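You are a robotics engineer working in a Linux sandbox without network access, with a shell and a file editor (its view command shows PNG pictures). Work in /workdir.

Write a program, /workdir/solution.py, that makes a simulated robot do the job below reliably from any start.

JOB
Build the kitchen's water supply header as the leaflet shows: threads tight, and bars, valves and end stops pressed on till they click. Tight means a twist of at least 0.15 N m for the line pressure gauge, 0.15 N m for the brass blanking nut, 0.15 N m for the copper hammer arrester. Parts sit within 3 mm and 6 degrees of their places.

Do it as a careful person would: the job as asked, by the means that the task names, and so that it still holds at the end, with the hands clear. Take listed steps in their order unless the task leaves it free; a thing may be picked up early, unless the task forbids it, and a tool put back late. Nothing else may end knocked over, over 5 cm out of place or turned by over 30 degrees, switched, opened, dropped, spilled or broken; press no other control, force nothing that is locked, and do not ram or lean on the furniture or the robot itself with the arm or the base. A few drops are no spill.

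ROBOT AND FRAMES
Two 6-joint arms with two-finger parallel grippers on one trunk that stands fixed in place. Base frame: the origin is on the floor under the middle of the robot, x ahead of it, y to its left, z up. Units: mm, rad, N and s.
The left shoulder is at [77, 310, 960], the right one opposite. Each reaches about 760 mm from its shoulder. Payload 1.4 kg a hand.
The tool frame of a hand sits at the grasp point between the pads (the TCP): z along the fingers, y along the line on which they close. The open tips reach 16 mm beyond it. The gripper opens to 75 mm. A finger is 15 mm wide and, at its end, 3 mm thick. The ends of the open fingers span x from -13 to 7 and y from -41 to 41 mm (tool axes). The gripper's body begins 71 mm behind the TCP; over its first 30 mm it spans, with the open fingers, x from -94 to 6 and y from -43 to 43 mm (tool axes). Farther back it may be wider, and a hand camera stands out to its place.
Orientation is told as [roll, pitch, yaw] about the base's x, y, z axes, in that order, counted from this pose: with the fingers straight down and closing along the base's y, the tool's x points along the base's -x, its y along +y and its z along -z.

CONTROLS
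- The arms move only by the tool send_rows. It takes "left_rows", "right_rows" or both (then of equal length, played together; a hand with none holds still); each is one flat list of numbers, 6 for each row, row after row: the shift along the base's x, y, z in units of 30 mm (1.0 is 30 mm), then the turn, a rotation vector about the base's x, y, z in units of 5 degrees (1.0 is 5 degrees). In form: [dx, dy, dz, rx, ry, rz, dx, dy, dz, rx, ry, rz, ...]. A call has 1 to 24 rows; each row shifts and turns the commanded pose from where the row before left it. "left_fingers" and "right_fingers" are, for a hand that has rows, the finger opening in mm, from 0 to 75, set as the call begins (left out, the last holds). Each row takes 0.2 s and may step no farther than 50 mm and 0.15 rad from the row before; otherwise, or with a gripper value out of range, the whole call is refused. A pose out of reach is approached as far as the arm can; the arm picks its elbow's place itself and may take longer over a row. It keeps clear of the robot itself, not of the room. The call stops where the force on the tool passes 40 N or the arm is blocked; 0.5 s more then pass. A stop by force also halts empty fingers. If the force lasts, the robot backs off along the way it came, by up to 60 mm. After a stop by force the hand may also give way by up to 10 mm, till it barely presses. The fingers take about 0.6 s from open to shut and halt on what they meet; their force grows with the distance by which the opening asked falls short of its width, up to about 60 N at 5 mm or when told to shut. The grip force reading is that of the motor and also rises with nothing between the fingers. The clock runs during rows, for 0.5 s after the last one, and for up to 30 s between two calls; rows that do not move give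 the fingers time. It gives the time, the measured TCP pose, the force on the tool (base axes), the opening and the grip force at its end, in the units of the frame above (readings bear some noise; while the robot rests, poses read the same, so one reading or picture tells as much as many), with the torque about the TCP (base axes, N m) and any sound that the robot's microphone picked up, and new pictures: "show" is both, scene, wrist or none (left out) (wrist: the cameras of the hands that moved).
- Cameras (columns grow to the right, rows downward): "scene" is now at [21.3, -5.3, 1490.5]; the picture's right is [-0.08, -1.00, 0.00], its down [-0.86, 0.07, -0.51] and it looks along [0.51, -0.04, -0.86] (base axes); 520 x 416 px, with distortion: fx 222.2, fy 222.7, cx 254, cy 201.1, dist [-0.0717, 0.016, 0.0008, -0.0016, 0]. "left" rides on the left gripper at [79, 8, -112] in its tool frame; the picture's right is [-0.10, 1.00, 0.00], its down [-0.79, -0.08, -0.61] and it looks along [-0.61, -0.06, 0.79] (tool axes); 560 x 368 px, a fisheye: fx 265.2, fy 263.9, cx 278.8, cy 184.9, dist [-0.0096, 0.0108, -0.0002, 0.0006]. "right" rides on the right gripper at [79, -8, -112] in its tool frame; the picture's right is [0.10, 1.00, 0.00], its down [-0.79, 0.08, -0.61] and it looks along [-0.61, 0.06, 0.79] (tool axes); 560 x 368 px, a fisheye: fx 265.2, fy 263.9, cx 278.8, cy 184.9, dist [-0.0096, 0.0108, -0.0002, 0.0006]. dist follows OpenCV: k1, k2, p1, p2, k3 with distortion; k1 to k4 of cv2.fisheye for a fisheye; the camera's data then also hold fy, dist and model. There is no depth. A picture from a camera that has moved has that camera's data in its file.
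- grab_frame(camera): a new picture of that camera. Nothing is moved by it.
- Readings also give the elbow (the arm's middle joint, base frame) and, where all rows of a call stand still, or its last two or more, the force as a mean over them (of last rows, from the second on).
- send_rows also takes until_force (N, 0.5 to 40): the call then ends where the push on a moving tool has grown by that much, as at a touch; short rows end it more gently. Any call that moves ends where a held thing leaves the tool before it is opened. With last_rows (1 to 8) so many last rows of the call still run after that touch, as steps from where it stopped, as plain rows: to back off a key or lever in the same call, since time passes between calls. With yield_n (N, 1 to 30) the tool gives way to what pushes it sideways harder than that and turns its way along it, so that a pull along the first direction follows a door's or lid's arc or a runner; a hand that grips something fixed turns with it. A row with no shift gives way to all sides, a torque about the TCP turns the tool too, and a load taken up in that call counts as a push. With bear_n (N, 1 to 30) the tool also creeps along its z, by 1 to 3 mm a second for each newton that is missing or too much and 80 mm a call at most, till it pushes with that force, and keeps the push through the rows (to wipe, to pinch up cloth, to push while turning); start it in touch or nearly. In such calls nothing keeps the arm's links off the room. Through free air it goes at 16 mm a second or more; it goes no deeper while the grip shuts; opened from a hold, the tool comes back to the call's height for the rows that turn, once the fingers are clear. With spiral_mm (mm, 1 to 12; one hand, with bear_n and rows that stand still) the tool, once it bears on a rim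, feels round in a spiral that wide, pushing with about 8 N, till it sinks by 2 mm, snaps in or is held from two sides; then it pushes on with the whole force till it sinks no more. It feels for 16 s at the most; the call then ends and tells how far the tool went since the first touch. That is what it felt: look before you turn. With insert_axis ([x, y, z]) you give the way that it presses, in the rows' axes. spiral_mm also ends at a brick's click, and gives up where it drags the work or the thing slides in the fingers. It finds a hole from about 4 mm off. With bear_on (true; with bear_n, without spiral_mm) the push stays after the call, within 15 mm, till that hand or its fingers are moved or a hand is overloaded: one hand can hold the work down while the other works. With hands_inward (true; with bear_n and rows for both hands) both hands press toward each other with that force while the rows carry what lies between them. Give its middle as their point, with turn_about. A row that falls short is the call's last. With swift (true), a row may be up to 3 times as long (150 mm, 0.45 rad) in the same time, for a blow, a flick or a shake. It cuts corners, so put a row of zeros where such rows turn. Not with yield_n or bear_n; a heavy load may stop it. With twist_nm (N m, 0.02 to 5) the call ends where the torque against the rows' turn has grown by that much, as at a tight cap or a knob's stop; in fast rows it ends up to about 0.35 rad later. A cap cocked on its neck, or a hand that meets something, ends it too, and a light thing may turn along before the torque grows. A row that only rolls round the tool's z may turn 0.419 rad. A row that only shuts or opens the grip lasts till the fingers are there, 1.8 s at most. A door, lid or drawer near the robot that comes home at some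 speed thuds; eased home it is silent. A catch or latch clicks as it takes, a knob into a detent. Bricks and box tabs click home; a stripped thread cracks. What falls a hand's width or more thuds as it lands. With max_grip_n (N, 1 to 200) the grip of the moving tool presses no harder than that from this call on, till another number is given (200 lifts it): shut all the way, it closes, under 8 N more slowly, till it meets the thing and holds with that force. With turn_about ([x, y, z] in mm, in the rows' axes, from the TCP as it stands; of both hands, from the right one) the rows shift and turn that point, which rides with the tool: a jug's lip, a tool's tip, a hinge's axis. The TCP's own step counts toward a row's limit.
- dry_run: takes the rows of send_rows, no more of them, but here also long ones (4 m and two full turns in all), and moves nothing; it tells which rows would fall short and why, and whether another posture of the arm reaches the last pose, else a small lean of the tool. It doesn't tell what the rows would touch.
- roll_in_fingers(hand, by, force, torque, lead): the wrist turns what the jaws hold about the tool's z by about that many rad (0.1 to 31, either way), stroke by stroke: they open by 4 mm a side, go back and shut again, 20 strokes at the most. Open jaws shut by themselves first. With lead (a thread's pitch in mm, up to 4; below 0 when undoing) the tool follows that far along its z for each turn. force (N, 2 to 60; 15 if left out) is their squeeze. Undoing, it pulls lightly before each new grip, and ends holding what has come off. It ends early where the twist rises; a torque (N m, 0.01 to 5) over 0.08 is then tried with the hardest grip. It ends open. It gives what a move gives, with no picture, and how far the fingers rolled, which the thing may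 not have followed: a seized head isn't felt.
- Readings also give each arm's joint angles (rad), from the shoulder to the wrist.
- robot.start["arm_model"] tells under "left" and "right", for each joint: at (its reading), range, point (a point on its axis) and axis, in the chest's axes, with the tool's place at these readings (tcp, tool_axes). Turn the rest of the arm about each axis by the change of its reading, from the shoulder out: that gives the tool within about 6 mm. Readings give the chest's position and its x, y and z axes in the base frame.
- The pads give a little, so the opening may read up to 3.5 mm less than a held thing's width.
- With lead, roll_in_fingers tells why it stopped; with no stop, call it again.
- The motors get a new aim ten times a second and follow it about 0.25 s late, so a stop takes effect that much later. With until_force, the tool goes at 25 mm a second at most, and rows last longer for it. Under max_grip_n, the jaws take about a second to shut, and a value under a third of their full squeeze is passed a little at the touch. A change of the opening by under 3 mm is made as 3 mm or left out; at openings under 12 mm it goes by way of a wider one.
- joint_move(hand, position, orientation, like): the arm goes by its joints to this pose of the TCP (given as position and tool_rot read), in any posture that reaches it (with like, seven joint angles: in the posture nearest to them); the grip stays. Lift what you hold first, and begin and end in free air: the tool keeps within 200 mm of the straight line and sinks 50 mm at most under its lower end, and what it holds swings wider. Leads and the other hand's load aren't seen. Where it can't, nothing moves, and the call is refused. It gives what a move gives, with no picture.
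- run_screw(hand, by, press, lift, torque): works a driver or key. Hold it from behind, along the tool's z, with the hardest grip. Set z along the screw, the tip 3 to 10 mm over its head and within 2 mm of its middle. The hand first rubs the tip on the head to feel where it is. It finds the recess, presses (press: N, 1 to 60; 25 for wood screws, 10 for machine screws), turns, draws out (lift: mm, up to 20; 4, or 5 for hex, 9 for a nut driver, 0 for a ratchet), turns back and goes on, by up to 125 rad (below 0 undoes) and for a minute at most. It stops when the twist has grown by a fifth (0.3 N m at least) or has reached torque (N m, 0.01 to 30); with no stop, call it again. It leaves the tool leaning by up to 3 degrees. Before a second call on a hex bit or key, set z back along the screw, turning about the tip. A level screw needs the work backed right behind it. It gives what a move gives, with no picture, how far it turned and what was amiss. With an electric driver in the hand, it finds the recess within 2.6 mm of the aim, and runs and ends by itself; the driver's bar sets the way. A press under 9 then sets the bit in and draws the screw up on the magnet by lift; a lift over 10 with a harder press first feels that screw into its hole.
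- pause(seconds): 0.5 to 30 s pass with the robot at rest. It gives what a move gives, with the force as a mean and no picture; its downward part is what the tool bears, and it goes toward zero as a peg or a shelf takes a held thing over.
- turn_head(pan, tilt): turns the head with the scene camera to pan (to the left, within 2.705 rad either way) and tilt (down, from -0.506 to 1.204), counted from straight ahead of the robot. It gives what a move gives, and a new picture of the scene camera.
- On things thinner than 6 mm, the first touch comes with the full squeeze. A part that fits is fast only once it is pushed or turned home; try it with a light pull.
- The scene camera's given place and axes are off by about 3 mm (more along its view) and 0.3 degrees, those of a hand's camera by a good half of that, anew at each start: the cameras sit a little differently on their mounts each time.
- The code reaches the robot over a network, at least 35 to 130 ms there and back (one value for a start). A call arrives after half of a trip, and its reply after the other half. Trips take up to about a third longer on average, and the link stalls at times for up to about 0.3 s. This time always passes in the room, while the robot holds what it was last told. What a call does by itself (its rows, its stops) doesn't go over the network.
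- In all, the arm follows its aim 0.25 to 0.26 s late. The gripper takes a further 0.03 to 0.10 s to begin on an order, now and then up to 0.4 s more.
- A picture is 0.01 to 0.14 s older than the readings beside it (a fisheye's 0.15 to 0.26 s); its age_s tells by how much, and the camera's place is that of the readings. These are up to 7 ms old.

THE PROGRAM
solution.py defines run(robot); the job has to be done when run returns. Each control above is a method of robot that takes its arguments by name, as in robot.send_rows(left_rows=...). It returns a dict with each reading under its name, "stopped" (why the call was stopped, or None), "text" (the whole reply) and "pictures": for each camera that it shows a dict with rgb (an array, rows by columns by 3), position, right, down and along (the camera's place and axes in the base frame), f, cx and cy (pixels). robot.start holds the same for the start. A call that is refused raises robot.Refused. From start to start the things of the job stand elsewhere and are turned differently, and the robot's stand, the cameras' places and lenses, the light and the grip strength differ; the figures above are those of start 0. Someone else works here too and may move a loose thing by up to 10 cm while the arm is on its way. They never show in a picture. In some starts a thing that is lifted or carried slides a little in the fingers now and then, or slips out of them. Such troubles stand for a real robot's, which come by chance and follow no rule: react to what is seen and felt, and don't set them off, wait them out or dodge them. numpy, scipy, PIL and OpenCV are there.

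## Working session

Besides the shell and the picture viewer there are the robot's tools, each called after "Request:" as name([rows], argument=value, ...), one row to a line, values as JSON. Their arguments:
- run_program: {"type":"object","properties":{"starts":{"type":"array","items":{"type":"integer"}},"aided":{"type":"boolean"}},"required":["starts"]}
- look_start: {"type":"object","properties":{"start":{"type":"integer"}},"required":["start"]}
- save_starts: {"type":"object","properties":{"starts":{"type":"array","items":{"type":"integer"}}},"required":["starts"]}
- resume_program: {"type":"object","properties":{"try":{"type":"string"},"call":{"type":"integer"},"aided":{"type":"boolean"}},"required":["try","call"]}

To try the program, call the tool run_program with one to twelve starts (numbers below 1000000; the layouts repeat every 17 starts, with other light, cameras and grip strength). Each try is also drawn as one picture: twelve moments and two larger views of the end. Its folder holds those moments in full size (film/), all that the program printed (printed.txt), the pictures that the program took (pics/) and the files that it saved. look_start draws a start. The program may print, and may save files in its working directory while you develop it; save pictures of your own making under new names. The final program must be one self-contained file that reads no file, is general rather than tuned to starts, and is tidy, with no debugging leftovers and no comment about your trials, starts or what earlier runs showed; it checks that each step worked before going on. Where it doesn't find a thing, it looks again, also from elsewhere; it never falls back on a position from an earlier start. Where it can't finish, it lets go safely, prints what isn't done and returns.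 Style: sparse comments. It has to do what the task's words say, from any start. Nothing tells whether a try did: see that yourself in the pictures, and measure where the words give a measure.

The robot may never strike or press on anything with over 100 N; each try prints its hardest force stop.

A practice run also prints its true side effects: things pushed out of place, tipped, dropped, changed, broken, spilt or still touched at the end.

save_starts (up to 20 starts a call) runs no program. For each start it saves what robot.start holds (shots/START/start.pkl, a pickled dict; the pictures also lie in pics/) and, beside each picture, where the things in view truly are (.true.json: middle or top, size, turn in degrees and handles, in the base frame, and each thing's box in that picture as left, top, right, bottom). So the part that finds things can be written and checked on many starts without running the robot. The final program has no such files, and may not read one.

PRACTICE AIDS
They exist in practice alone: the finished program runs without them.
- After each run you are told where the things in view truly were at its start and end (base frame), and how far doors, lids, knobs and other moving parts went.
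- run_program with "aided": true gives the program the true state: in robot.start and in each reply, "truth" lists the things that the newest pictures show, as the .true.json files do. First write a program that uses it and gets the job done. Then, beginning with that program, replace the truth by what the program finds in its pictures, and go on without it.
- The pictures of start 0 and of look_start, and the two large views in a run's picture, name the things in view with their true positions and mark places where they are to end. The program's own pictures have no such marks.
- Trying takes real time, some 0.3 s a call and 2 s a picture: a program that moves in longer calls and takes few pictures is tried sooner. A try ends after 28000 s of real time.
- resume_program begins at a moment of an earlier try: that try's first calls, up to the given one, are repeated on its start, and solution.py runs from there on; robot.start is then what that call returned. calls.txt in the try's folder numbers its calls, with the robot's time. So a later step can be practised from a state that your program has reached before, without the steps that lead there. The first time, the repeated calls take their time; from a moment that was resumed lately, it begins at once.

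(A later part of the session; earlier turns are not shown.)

View /workdir/v/a.png

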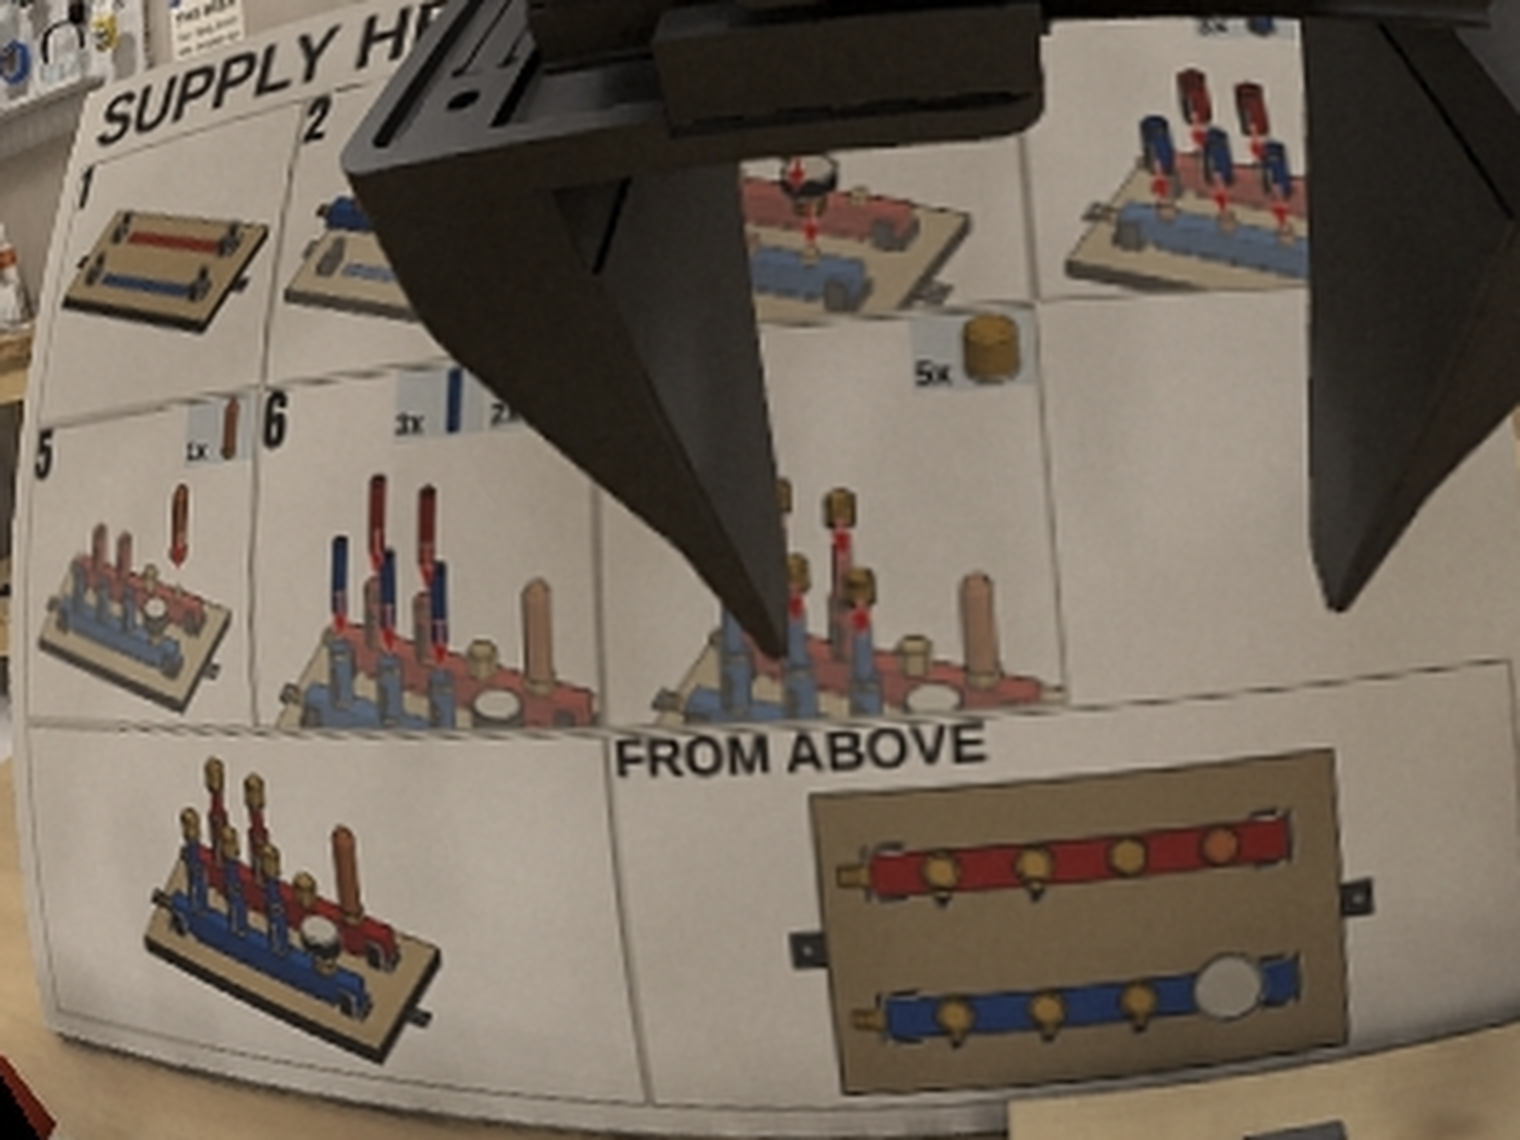

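View /workdir/runs/002_start0/film.png

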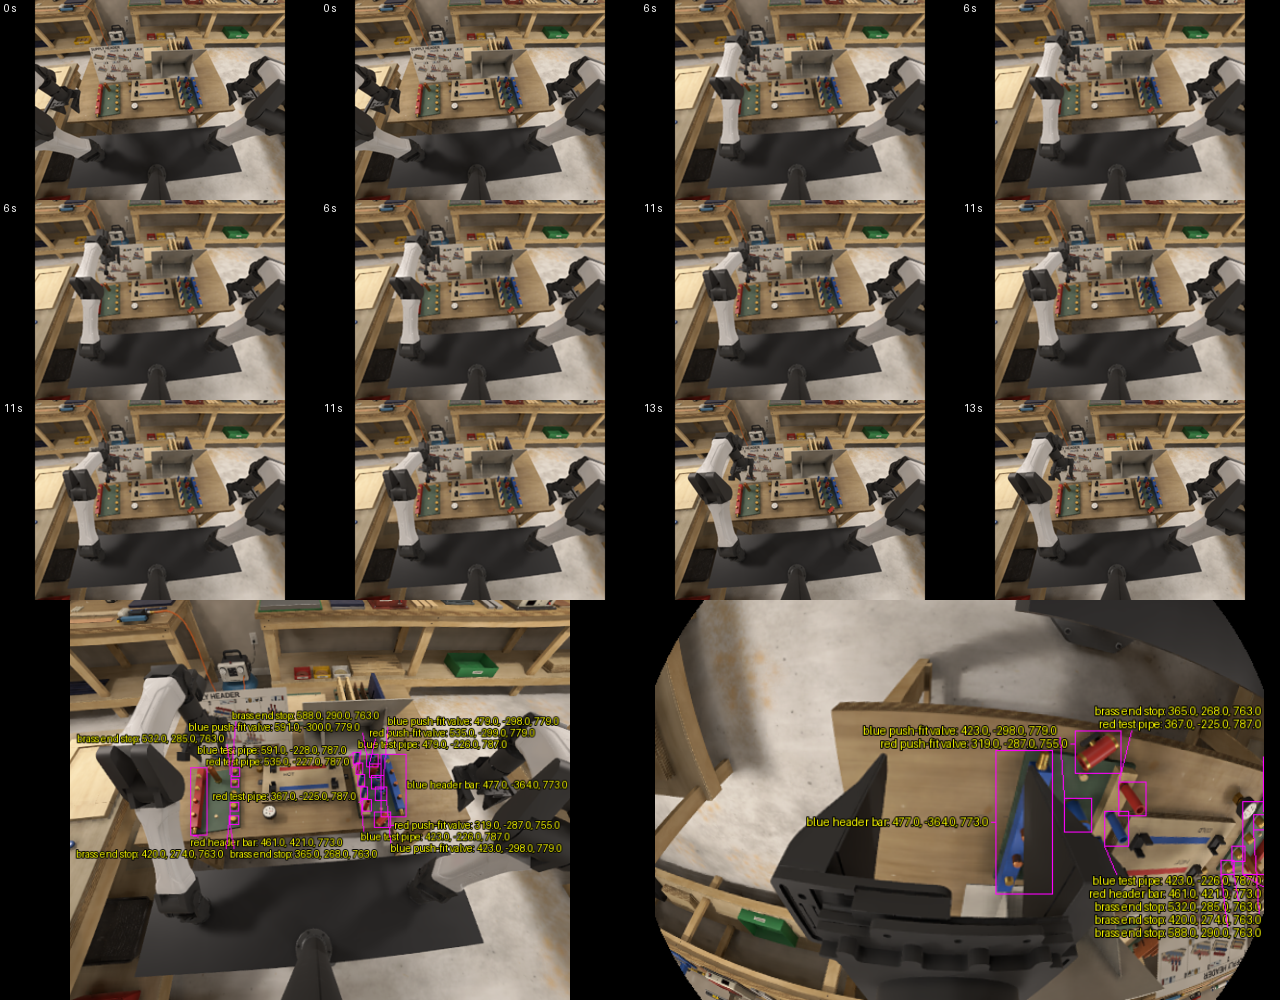

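```bash
cd /workdir; ls runs/002_start0/film; python3 -c "
import cv2,glob
for f in sorted(glob.glob('runs/002_start0/film/*')): print(f,cv2.imread(f).shape if f.endswith(('png','jpg')) else '')
import json
for c in ('left','right'):
  d=json.load(open(f'shots/0/pics/000_{c}.true.json')); print([t['name'] for t in d['things']])
"; which gcc g++ cc; python3 -c "import numba" ; python3 -c "import matplotlib"; python3 -c "import sklearn"
```

```text
00_0s.png
01_0s.png
02_6s.png
03_6s.png
04_6s.png
05_6s.png
06_11s.png
07_11s.png
08_11s.png
09_11s.png
10_13s.png
11_13s.png
runs/002_start0/film/00_0s.png (400, 640, 3)
runs/002_start0/film/01_0s.png (400, 640, 3)
runs/002_start0/film/02_6s.png (400, 640, 3)
runs/002_start0/film/03_6s.png (400, 640, 3)
runs/002_start0/film/04_6s.png (400, 640, 3)
runs/002_start0/film/05_6s.png (400, 640, 3)
runs/002_start0/film/06_11s.png (400, 640, 3)
runs/002_start0/film/07_11s.png (400, 640, 3)
runs/002_start0/film/08_11s.png (400, 640, 3)
runs/002_start0/film/09_11s.png (400, 640, 3)
runs/002_start0/film/10_13s.png (400, 640, 3)
runs/002_start0/film/11_13s.png (400, 640, 3)
['red test pipe', 'red test pipe', 'blue test pipe', 'blue test pipe', 'blue test pipe', 'red header bar', 'red push-fit valve', 'brass end stop', 'red push-fit valve', 'brass end stop', 'blue header bar', 'blue push-fit valve', 'brass end stop', 'blue push-fit valve', 'brass end stop', 'blue push-fit valve']
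['red test pipe', 'red test pipe', 'blue test pipe', 'blue test pipe', 'blue test pipe', 'red header bar', 'red push-fit valve', 'brass end stop', 'red push-fit valve', 'brass end stop', 'blue header bar', 'blue push-fit valve', 'brass end stop', 'blue push-fit valve', 'brass end stop', 'blue push-fit valve']which: no gcc in (/usr/local/sbin:/usr/local/bin:/usr/sbin:/usr/bin:/sbin:/bin)
which: no g++ in (/usr/local/sbin:/usr/local/bin:/usr/sbin:/usr/bin:/sbin:/bin)
which: no cc in (/usr/local/sbin:/usr/local/bin:/usr/sbin:/usr/bin:/sbin:/bin)
Traceback (most recent call last):
  File "<string>", line 1, in <module>
    import numba
ModuleNotFoundError: No module named 'numba'
Traceback (most recent call last):
  File "<string>", line 1, in <module>
    import matplotlib
ModuleNotFoundError: No module named 'matplotlib'
Traceback (most recent call last):
  File "<string>", line 1, in <module>
    import sklearn
ModuleNotFoundError: No module named 'sklearn'
```

```bash
cd /workdir; mkdir -p dev; cat > dev/kin.py <<'E'
import numpy as np
from scipy.spatial.transform import Rotation as Rot
R0=np.diag([-1.,1,-1])
def rv(w): return Rot.from_rotvec(w).as_matrix()
def rpy2R(r): return Rot.from_euler('xyz',r).as_matrix()@R0
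def R2rpy(R): return Rot.from_matrix(R@R0).as_euler('xyz')
class Kin:
    def __init__(s,start,h):
        m=start['arm_model'][h]; s.idx=[0,1,3,4,5,6]
        s.at=np.array(m['at'])[s.idx]; s.rng=np.array(m['range'])[s.idx]
        c=np.array(start['chest position'])
        s.pt=np.array(m['point'])[s.idx]+c; s.ax=np.array(m['axis'])[s.idx]; s.ax/=np.linalg.norm(s.ax,axis=1)[:,None]
        s.tcp=np.array(m['tcp'])+c; u,_,v=np.linalg.svd(np.array(m['tool_axes']).T); s.R=u@v
    def fk(s,q):
        R=np.eye(3);t=np.zeros(3);P=[];A=[]
        for i in range(6):
            p=R@s.pt[i]+t;a=R@s.ax[i];P.append(p);A.append(a)
            Q=rv(a*(q[i]-s.at[i]));R=Q@R;t=Q@(t-p)+p
        p=R@s.tcp+t;P=np.array(P);A=np.array(A)
        return p,R@s.R,np.vstack([np.cross(A,p-P).T,A.T])
    def ik(s,p,R,q=None,clip=False):
        q=s.at.copy() if q is None else q.copy()
        for _ in range(60):
            p0,Rr,J=s.fk(q);e=np.r_[(p-p0)/300,Rot.from_matrix(R@Rr.T).as_rotvec()];J[:3]/=300
            if np.abs(e).max()<1e-5:break
            d=np.linalg.solve(J.T@J+1e-4*np.eye(6),J.T@e);q+=d*min(1,.3/np.abs(d).max())
            if clip:q=np.clip(q,s.rng[:,0],s.rng[:,1])
        return q,np.abs(e).max()
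E
python3 - <<'E'
import sys;sys.path.insert(0,'dev')
from kin import *
import pickle
st=pickle.load(open('shots/0/start.pkl','rb'))
k=Kin(st,'left')
print(k.fk(np.array([-0.002, 0.449, 1.187, 1.497, 1.574, -0.003]))[0])
print('wrist pitch joint for tool down; rows z, cols r')
rs=[200,250,300,350,400,450,500,550,600,650,700]
print('    ',rs)
for z in (740,780,820,860,900,940,980,1020):
    print(z,[ (round(float(q[3]),2) if e<1e-3 and (q>k.rng[:,0]).all() and (q[:3]<k.rng[:3,1]).all() else None) for q,e in [k.ik(np.array([60+r,300,z]),R0,np.array([0,.5,1.2,1.4,1.57,0])) for r in rs]])
E
```

```text
[ 400.95339614  301.27428245 1001.01540167]
wrist pitch joint for tool down; rows z, cols r
     [200, 250, 300, 350, 400, 450, 500, 550, 600, 650, 700]
740 [0.25, 0.36, 0.47, 0.6, 0.76, 0.96, None, None, None, None, None]
780 [0.44, 0.52, 0.61, 0.72, 0.86, 1.06, None, None, None, None, None]
820 [0.63, 0.68, 0.75, 0.85, 0.98, 1.18, None, None, None, None, None]
860 [0.82, 0.84, 0.9, 0.99, 1.11, 1.32, None, None, None, None, None]
900 [0.99, 1.0, 1.05, 1.13, 1.25, 1.5, None, None, None, None, None]
940 [1.16, 1.16, 1.2, 1.28, 1.41, None, None, None, None, None, None]
980 [1.32, 1.32, 1.36, 1.44, 1.61, None, None, None, None, None, None]
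1020 [1.48, 1.48, 1.52, 1.62, None, None, None, None, None, None, None]
```

```bash
cd /workdir; cat > dev/cam.py <<'E'
import numpy as np, cv2
class Cam:
    def __init__(s,d):
        s.p=np.array(d['position'],float); R=np.array([d['right'],d['down'],d['along']],float).T
        u,_,v=np.linalg.svd(R); s.R=u@v
        s.f=np.array([d['f'],d.get('fy',d['f'])]); s.c=np.array([d['cx'],d['cy']]); s.k=np.array(d['dist'],float); s.fish=d['model']=='fisheye'
        s.rgb=d.get('rgb')
    def projc(s,X):
        X=np.asarray(X,float)
        if s.fish:
            r=np.hypot(X[...,0],X[...,1])+1e-12;t=np.arctan2(r,X[...,2]);t2=t*t;k=s.k
            td=t*(1+t2*(k[0]+t2*(k[1]+t2*(k[2]+t2*k[3]))))
            return X[...,:2]*(td/r)[...,None]*s.f+s.c
        x=X[...,0]/X[...,2];y=X[...,1]/X[...,2];r2=x*x+y*y;k=s.k
        g=1+r2*(k[0]+r2*(k[1]+r2*k[4]))
        return np.stack([x*g+2*k[2]*x*y+k[3]*(r2+2*x*x),y*g+k[2]*(r2+2*y*y)+2*k[3]*x*y],-1)*s.f+s.c
    def proj(s,X): return s.projc((np.asarray(X,float)-s.p)@s.R)
    def rayc(s,uv):
        uv=np.asarray(uv,float);m=(uv-s.c)/s.f
        if s.fish:
            td=np.linalg.norm(m,axis=-1)+1e-12;t=td.copy();k=s.k
            for _ in range(8):
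                t2=t*t;t=td/(1+t2*(k[0]+t2*(k[1]+t2*(k[2]+t2*k[3]))))
            return np.concatenate([m*(np.sin(t)/td)[...,None],np.cos(t)[...,None]],-1)
        x=m.copy()
        for _ in range(20):
            X=np.concatenate([x,np.ones_like(x[...,:1])],-1);x=x+(uv-s.projc(X))/s.f
        X=np.concatenate([x,np.ones_like(x[...,:1])],-1);return X/np.linalg.norm(X,axis=-1,keepdims=True)
    def ray(s,uv): return s.rayc(uv)@s.R.T
    def onz(s,uv,z):
        d=s.ray(uv);return s.p+d*((z-s.p[2])/d[...,2])[...,None]
    def ortho(s,z,x0=250,x1=800,y0=-560,y1=660,res=1.):
        xs=np.arange(x1,x0,-res);ys=np.arange(y1,y0,-res)
        X=np.stack(np.broadcast_arrays(xs[:,None],ys[None],z),-1)
        uv=s.proj(X).astype(np.float32)
        return cv2.remap(s.rgb,uv[...,0],uv[...,1],cv2.INTER_CUBIC)
E
python3 - <<'E'
import sys;sys.path.insert(0,'dev')
from cam import *
import pickle
ims=[]
for s in (0,8,14,16):
    st=pickle.load(open(f'shots/{s}/start.pkl','rb'))
    c=Cam(st['pictures']['scene'])
    im=np.ascontiguousarray(c.ortho(755,res=1.5)[...,::-1])
    for h in (300,-300):
        for r in (485,530,551):
            cv2.circle(im,(int((660-h)/1.5),int((800-60)/1.5)),int(r/1.5),(255,255,0),1)
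    for x in range(300,800,100): cv2.putText(im,str(x),(0,int((800-x)/1.5)),0,.4,(0,255,255)); cv2.line(im,(0,int((800-x)/1.5)),(40,int((800-x)/1.5)),(0,255,255))
    ims.append(im)
cv2.imwrite('v/a.png',np.vstack([np.hstack(ims[:2]),np.hstack(ims[2:])]))
E
```

```text
(no output)
```

View /workdir/v/a.png

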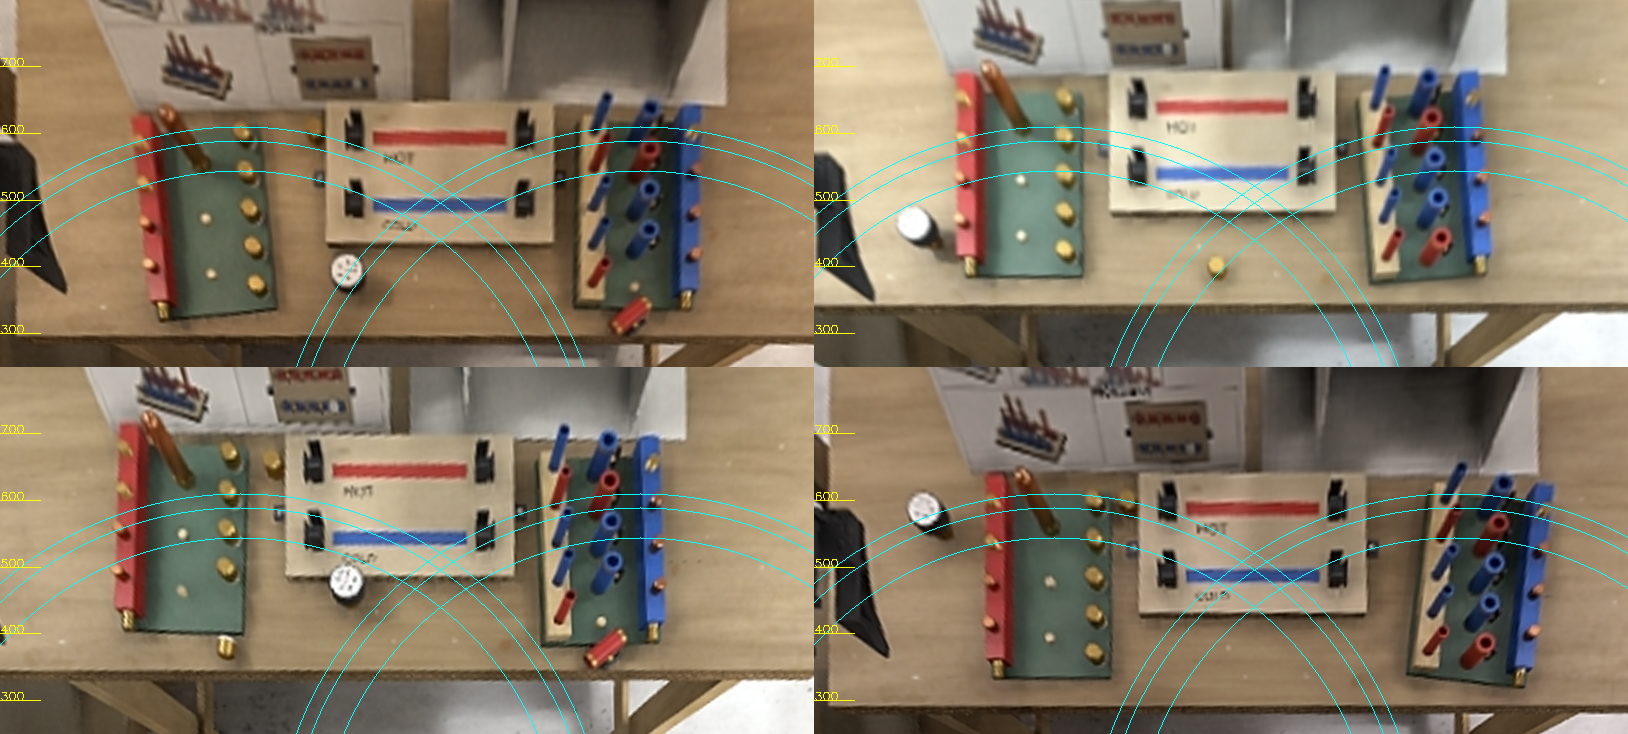

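```bash
cd /workdir; cat > dev/ex.py <<'E'
import numpy as np, pickle, time
from kin import *
def tool(yaw,tilt):
    return rv([0,0,np.radians(yaw)])@rv([0,-np.radians(tilt),0])@R0
class Arm:
    def __init__(s,robot,h,log):
        s.robot=robot;s.h=h;s.r=robot.start;s.k=Kin(robot.start,h);s.log=log
        s.cp,s.cR=s.pose()
    def pose(s): return np.array(s.r[s.h+'_position']),rpy2R(s.r[s.h+'_tool_rot'])
    def rows(s,rows,**kw):
        if 'fingers' in kw: kw[s.h+'_fingers']=kw.pop('fingers')
        s.r=s.robot.send_rows(**{s.h+'_rows':[float(x) for x in np.ravel(rows)]},**kw); return s.r
    def go(s,p,R,base='meas',step=30,hold=1,**kw):
        p0,Rr=s.pose() if base=='meas' else (s.cp,s.cR)
        d=np.array(p)-p0;w=Rot.from_matrix(R@Rr.T).as_rotvec()
        n=int(max(np.linalg.norm(d)/step,np.linalg.norm(w)/0.1))+1
        rows=[np.r_[d/n/30,w/n/np.radians(5)]]*n+[np.zeros(6)]*hold
        while rows:
            s.rows(rows[:24],**kw);rows=rows[24:]
        s.cp,s.cR=np.array(p,float),R
        return s.err()
    def err(s):
        p,R=s.pose();return np.round(p-s.cp,1),np.round(np.degrees(Rot.from_matrix(R@s.cR.T).as_rotvec()),1)
    def snap(s,tag='',cam=None):
        g=s.robot.grab_frame(camera=cam or s.h)
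        s.log.append(dict(tag=tag,h=s.h,cam=cam or s.h,pic=g['pictures'][cam or s.h],truth=g.get('truth'),r={k:v for k,v in s.r.items() if k not in('pictures',)}))
        return s.log[-1]
    def note(s):
        return [l for l in s.r['text'].split('\n') if not l.startswith(('left_','right_','chest','head','time','left joints','right joints'))]
E
cat > solution.py <<'E'
import sys; sys.path.insert(0,'/workdir/dev')
from ex import *
def run(robot):
    log=[]; a=Arm(robot,'left',log)
    t=time.time()
    print(a.go([450,250,900],tool(0,30)),a.note(),a.r['time'])
    for i in range(4):
        a.rows([0]*6); print('zero',a.err(),a.r['left_wrist_force'],a.r['time'])
    for ax in (0,1,2):
      for sg in (1,-1):
        o=[]
        for i in range(6):
            d=np.zeros(6);d[ax]=sg*1.5/30
            a.rows(d); o.append(a.err()[0].tolist())
        print(ax,sg,o)
    print(time.time()-t,a.r['time'])
    for i in range(3):
        print(a.go([500,200,880],tool(-20,45)),a.note(),a.r['time'])
    t=time.time();a.snap();print(time.time()-t)
    print(robot.dry_run(left_rows=[6,0,0,0,0,0])['text'])
E
```

```text
(no output)
```

Request:
run_program(starts=[0])

```text
start 0: the program ran to its end; ended at 41 s after 46 calls; force stops 0; side effects: none; picture: runs/003_start0/film.png
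truly, at the start (base frame, mm): red test pipe middle [367.0, -225.0, 787.0], turned -91.0 degrees; red test pipe middle [535.0, -227.0, 787.0], turned -91.0 degrees; blue test pipe middle [423.0, -226.0, 787.0], turned -91.0 degrees; blue test pipe middle [591.0, -228.0, 787.0], turned -91.0 degrees; blue test pipe middle [479.0, -226.0, 787.0], turned -91.0 degrees; red header bar middle [461.0, 421.0, 773.0], turned 6.0 degrees; red push-fit valve middle [319.0, -287.0, 755.0], turned -164.0 degrees; brass end stop middle [365.0, 268.0, 763.0], turned -84.0 degrees; red push-fit valve middle [535.0, -299.0, 779.0], turned -1.0 degrees; brass end stop middle [532.0, 285.0, 763.0], turned -84.0 degrees; blue header bar middle [477.0, -364.0, 773.0], turned -1.0 degrees; blue push-fit valve middle [423.0, -298.0, 779.0], turned -1.0 degrees; brass end stop middle [420.0, 274.0, 763.0], turned -84.0 degrees; blue push-fit valve middle [591.0, -300.0, 779.0], turned -1.0 degrees; brass end stop middle [588.0, 290.0, 763.0], turned -84.0 degrees; blue push-fit valve middle [479.0, -298.0, 779.0], turned -1.0 degrees
truly, at the end (base frame, mm): red test pipe middle [367.0, -225.0, 787.0], turned -91.0 degrees; red test pipe middle [535.0, -227.0, 787.0], turned -91.0 degrees; blue test pipe middle [423.0, -226.0, 787.0], turned -91.0 degrees; blue test pipe middle [591.0, -228.0, 787.0], turned -91.0 degrees; blue test pipe middle [479.0, -226.0, 787.0], turned -91.0 degrees; red header bar middle [461.0, 421.0, 773.0], turned 6.0 degrees; red push-fit valve middle [319.0, -287.0, 755.0], turned -164.0 degrees; brass end stop middle [365.0, 268.0, 763.0], turned -84.0 degrees; red push-fit valve middle [535.0, -299.0, 779.0], turned -1.0 degrees; brass end stop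 middle [532.0, 285.0, 763.0], turned -84.0 degrees; blue header bar middle [477.0, -364.0, 773.0], turned -1.0 degrees; blue push-fit valve middle [423.0, -298.0, 779.0], turned -1.0 degrees; brass end stop middle [420.0, 274.0, 763.0], turned -84.0 degrees; blue push-fit valve middle [591.0, -300.0, 779.0], turned -1.0 degrees; brass end stop middle [588.0, 290.0, 763.0], turned -84.0 degrees; blue push-fit valve middle [479.0, -298.0, 779.0], turned -1.0 degrees
(array([-1.2,  0.4,  1.2]), array([-0.1, -0. , -0.1])) [] 2.8
zero (array([-1.3,  0.9,  0.9]), array([-0. ,  0.1, -0. ])) [-0.4, 0.9, 0.1] 3.6
zero (array([-1.3,  0.9,  0.9]), array([-0. ,  0.1, -0. ])) [-0.1, -0.2, 1.5] 4.5
zero (array([-1.3,  0.9,  0.9]), array([-0. ,  0.1, -0. ])) [-0.1, 0.6, 0.0] 5.3
zero (array([-1.3,  0.9,  0.9]), array([-0. ,  0.1, -0. ])) [-0.9, 1.0, 0.0] 6.2
0 1 [[-1.2, 0.5, 0.7], [0.8, 0.7, 0.1], [2.1, 0.0, 0.5], [4.2, 0.6, -0.3], [5.7, 0.2, 0.1], [7.6, 0.1, 0.8]]
0 -1 [[7.6, 0.0, 0.9], [6.6, -0.5, 0.6], [4.4, -0.2, -1.4], [2.3, 0.4, -1.5], [1.0, -0.4, -1.6], [-0.9, 0.3, -2.1]]
1 1 [[-1.0, 0.6, -2.4], [-0.9, 1.6, -2.6], [-0.7, 2.5, -2.5], [-1.0, 3.9, -1.5], [-1.2, 6.2, -1.8], [-1.3, 8.0, -1.6]]
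1 -1 [[-1.3, 7.0, -1.6], [-1.3, 6.9, -1.6], [-1.5, 5.8, -1.6], [-1.6, 3.8, -1.6], [-2.0, 2.0, -1.7], [-1.9, 0.2, -1.4]]
2 1 [[-1.5, 0.1, -0.7], [-1.1, 0.1, 0.2], [-0.7, -0.4, 1.6], [-1.3, 0.4, 1.7], [-0.5, -0.2, 3.3], [-1.1, -0.2, 5.0]]
2 -1 [[-1.0, -0.1, 4.8], [-0.9, -0.1, 4.8], [-1.1, -0.1, 4.1], [-0.4, -0.1, 3.7], [-0.4, -0.2, 3.1], [-0.5, -0.2, 1.9]]
34.88546895980835 36.7
(array([0.9, 1.2, 1.2]), array([ 0.3, -0.2,  0.5])) [] 38.5
(array([-0.7, -1.6, -0.7]), array([-0.3,  0. , -0.2])) [] 39.6
(array([-0.6, -0.5, -1.3]), array([-0. , -0. , -0.1])) [] 40.6
1.1279475688934326
every row is in reach
```

```bash
cd /workdir; cat > solution.py <<'E'
import sys; sys.path.insert(0,'/workdir/dev')
from ex import *
def feas(a,p,R):
    q,e=a.k.ik(np.array(p,float),R,np.array([0,.8,1.2,.8,1.57,0]))
    return e<1e-3 and (q>a.k.rng[:,0]+.05).all() and (q<a.k.rng[:,1]-.05).all() and q[2]>.3
def run(robot):
    log=[]; rng=np.random.default_rng(0)
    for h,sg in (('left',1),('right',-1)):
        a=Arm(robot,h,log); home=a.pose()
        P=[((400,330*sg,930),0,0),((450,330*sg,900),0,15),((520,330*sg,900),0,30),((560,330*sg,880),20,40),((560,300*sg,880),-25,40),((420,280*sg,860),-30,20),((420,380*sg,860),35,20),((350,300*sg,860),0,10)]
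        n=0
        while n<26:
            p=np.array([rng.uniform(430,620),sg*rng.uniform(-60,160),rng.uniform(850,940)]);y=sg*rng.uniform(-65,25);t=rng.uniform(10,55)
            if feas(a,p,tool(y,t)): P.append((p,y,t));n+=1
        for p,y,t in P:
            if not feas(a,p,tool(y,t)): print('skip',p);continue
            a.go(p,tool(y,t),step=40,hold=2); a.snap()
        for p,y,t in ([((545,10,810),-30*sg,45),((570,120*sg,820),-10*sg,45),((470,100*sg,815),-40*sg,30)] if 0 else []):
            a.go(p,tool(y,t),step=40,hold=2); a.snap()
        a.go([400,330*sg,950],tool(0,15));a.go(*home)
    pickle.dump(dict(start=robot.start,log=log),open('log.pkl','wb'))
E
```

```text
(no output)
```

Request:
run_program(starts=[0,14])

```text
start 0: the program ran to its end; ended at 188 s after 140 calls; force stops 0; side effects: none; picture: runs/004_start0/film.png
truly, at the start (base frame, mm): red test pipe middle [367.0, -225.0, 787.0], turned -91.0 degrees; red test pipe middle [535.0, -227.0, 787.0], turned -91.0 degrees; blue test pipe middle [423.0, -226.0, 787.0], turned -91.0 degrees; blue test pipe middle [591.0, -228.0, 787.0], turned -91.0 degrees; blue test pipe middle [479.0, -226.0, 787.0], turned -91.0 degrees; red header bar middle [461.0, 421.0, 773.0], turned 6.0 degrees; red push-fit valve middle [319.0, -287.0, 755.0], turned -164.0 degrees; brass end stop middle [365.0, 268.0, 763.0], turned -84.0 degrees; red push-fit valve middle [535.0, -299.0, 779.0], turned -1.0 degrees; brass end stop middle [532.0, 285.0, 763.0], turned -84.0 degrees; blue header bar middle [477.0, -364.0, 773.0], turned -1.0 degrees; blue push-fit valve middle [423.0, -298.0, 779.0], turned -1.0 degrees; brass end stop middle [420.0, 274.0, 763.0], turned -84.0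 degrees; blue push-fit valve middle [591.0, -300.0, 779.0], turned -1.0 degrees; brass end stop middle [588.0, 290.0, 763.0], turned -84.0 degrees; blue push-fit valve middle [479.0, -298.0, 779.0], turned -1.0 degrees
truly, at the end (base frame, mm): red test pipe middle [367.0, -225.0, 787.0], turned -91.0 degrees; red test pipe middle [535.0, -227.0, 787.0], turned -91.0 degrees; blue test pipe middle [423.0, -226.0, 787.0], turned -91.0 degrees; blue test pipe middle [591.0, -228.0, 787.0], turned -91.0 degrees; blue test pipe middle [479.0, -226.0, 787.0], turned -91.0 degrees; red header bar middle [461.0, 421.0, 773.0], turned 6.0 degrees; red push-fit valve middle [319.0, -287.0, 755.0], turned -164.0 degrees; brass end stop middle [365.0, 268.0, 763.0], turned -84.0 degrees; red push-fit valve middle [535.0, -299.0, 779.0], turned -1.0 degrees; brass end stop middle [532.0, 285.0, 763.0], turned -84.0 degrees; blue header bar middle [477.0, -364.0, 773.0], turned -1.0 degrees; blue push-fit valve middle [423.0, -298.0, 779.0], turned -1.0 degrees; brass end stop middle [420.0, 274.0, 763.0], turned -84.0 degrees; blue push-fit valve middle [591.0, -300.0, 779.0], turned -1.0 degrees; brass end stop middle [588.0, 290.0, 763.0], turned -84.0 degrees; blue push-fit valve middle [479.0, -298.0, 779.0], turned -1.0 degrees

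start 14: the program ran to its end; ended at 181 s after 140 calls; force stops 0; side effects: none; picture: runs/004_start14/film.png
truly, at the start (base frame, mm): red test pipe middle [412.0, -184.0, 787.0], turned -88.0 degrees; red test pipe middle [580.0, -179.0, 787.0], turned -88.0 degrees; blue test pipe middle [468.0, -183.0, 787.0], turned -88.0 degrees; blue test pipe middle [636.0, -177.0, 787.0], turned -88.0 degrees; blue test pipe middle [524.0, -181.0, 787.0], turned -88.0 degrees; red header bar middle [546.0, 444.0, 773.0], turned -2.0 degrees; red push-fit valve middle [369.0, -259.0, 755.0], turned -165.0 degrees; brass end stop middle [377.0, 310.0, 752.0], turned 84.0 degrees; red push-fit valve middle [582.0, -251.0, 779.0], turned 2.0 degrees; brass end stop middle [599.0, 300.0, 763.0], turned -92.0 degrees; blue header bar middle [528.0, -319.0, 773.0], turned 2.0 degrees; blue push-fit valve middle [470.0, -255.0, 779.0], turned 2.0 degrees; brass end stop middle [487.0, 304.0, 763.0], turned -92.0 degrees; blue push-fit valve middle [638.0, -249.0, 779.0], turned 2.0 degrees; brass end stop middle [655.0, 298.0, 763.0], turned -92.0 degrees; blue push-fit valve middle [526.0, -253.0, 779.0], turned 2.0 degrees
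truly, at the end (base frame, mm): red test pipe middle [412.0, -184.0, 787.0], turned -88.0 degrees; red test pipe middle [580.0, -179.0, 787.0], turned -88.0 degrees; blue test pipe middle [468.0, -183.0, 787.0], turned -88.0 degrees; blue test pipe middle [636.0, -177.0, 787.0], turned -88.0 degrees; blue test pipe middle [524.0, -181.0, 787.0], turned -88.0 degrees; red header bar middle [546.0, 444.0, 773.0], turned -2.0 degrees; red push-fit valve middle [369.0, -259.0, 755.0], turned -165.0 degrees; brass end stop middle [377.0, 310.0, 752.0], turned 84.0 degrees; red push-fit valve middle [582.0, -251.0, 779.0], turned 2.0 degrees; brass end stop middle [599.0, 300.0, 763.0], turned -92.0 degrees; blue header bar middle [528.0, -319.0, 773.0], turned 2.0 degrees; blue push-fit valve middle [470.0, -255.0, 779.0], turned 2.0 degrees; brass end stop middle [487.0, 304.0, 763.0], turned -92.0 degrees; blue push-fit valve middle [638.0, -249.0, 779.0], turned 2.0 degrees; brass end stop middle [655.0, 298.0, 763.0], turned -92.0 degrees; blue push-fit valve middle [526.0, -253.0, 779.0], turned 2.0 degrees
```

```bash
cd /workdir; ls -la --time-style=full-iso runs/00[45]*/log.pkl runs/00[45]*/solution.py
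```

```text
-rw-r--r-- 1 agent agent 44105480 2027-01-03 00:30:07.765898786 +0000 runs/004_start0/log.pkl
-rw-r--r-- 1 agent agent     1264 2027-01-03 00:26:22.442904418 +0000 runs/004_start0/solution.py
-rw-r--r-- 1 agent agent 44105281 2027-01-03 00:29:58.985899181 +0000 runs/004_start14/log.pkl
-rw-r--r-- 1 agent agent     1264 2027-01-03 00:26:23.498595612 +0000 runs/004_start14/solution.py
```

```bash
cd /workdir; df -h . | tail -1; cat > dev/sheet.py <<'E'
import sys,pickle,cv2,numpy as np
def sheet(ims,out,cols=3,s=1.,labels=None):
    o=[]
    for i,im in enumerate(ims):
        im=cv2.resize(np.ascontiguousarray(im),None,fx=s,fy=s,interpolation=cv2.INTER_CUBIC if s>1 else cv2.INTER_AREA)
        if labels is not None: cv2.putText(im,str(labels[i]),(4,16),0,.55,(0,255,255),2)
        o.append(im)
    H=max(i.shape[0] for i in o);W=max(i.shape[1] for i in o)
    o=[cv2.copyMakeBorder(i,0,H-i.shape[0],0,W-i.shape[1],0) for i in o]
    while len(o)%cols:o.append(o[0]*0)
    cv2.imwrite(out,np.vstack([np.hstack(o[i:i+cols]) for i in range(0,len(o),cols)]))
def flip(rgb): return rgb[::-1,::-1,::-1]
E
python3 - <<'E'
import sys;sys.path.insert(0,'dev')
from sheet import *
L=pickle.load(open('runs/004_start0/log.pkl','rb'))['log']
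print(len(L))
ix=[1,3,5,7,10,14,35,37,39,41,44,50]
sheet([flip(L[i]['pic']['rgb']) for i in ix],'v/a.png',3,1,ix)
E
```

```text
/dev/vda        252G  1.6G   80G   2% /
68
```

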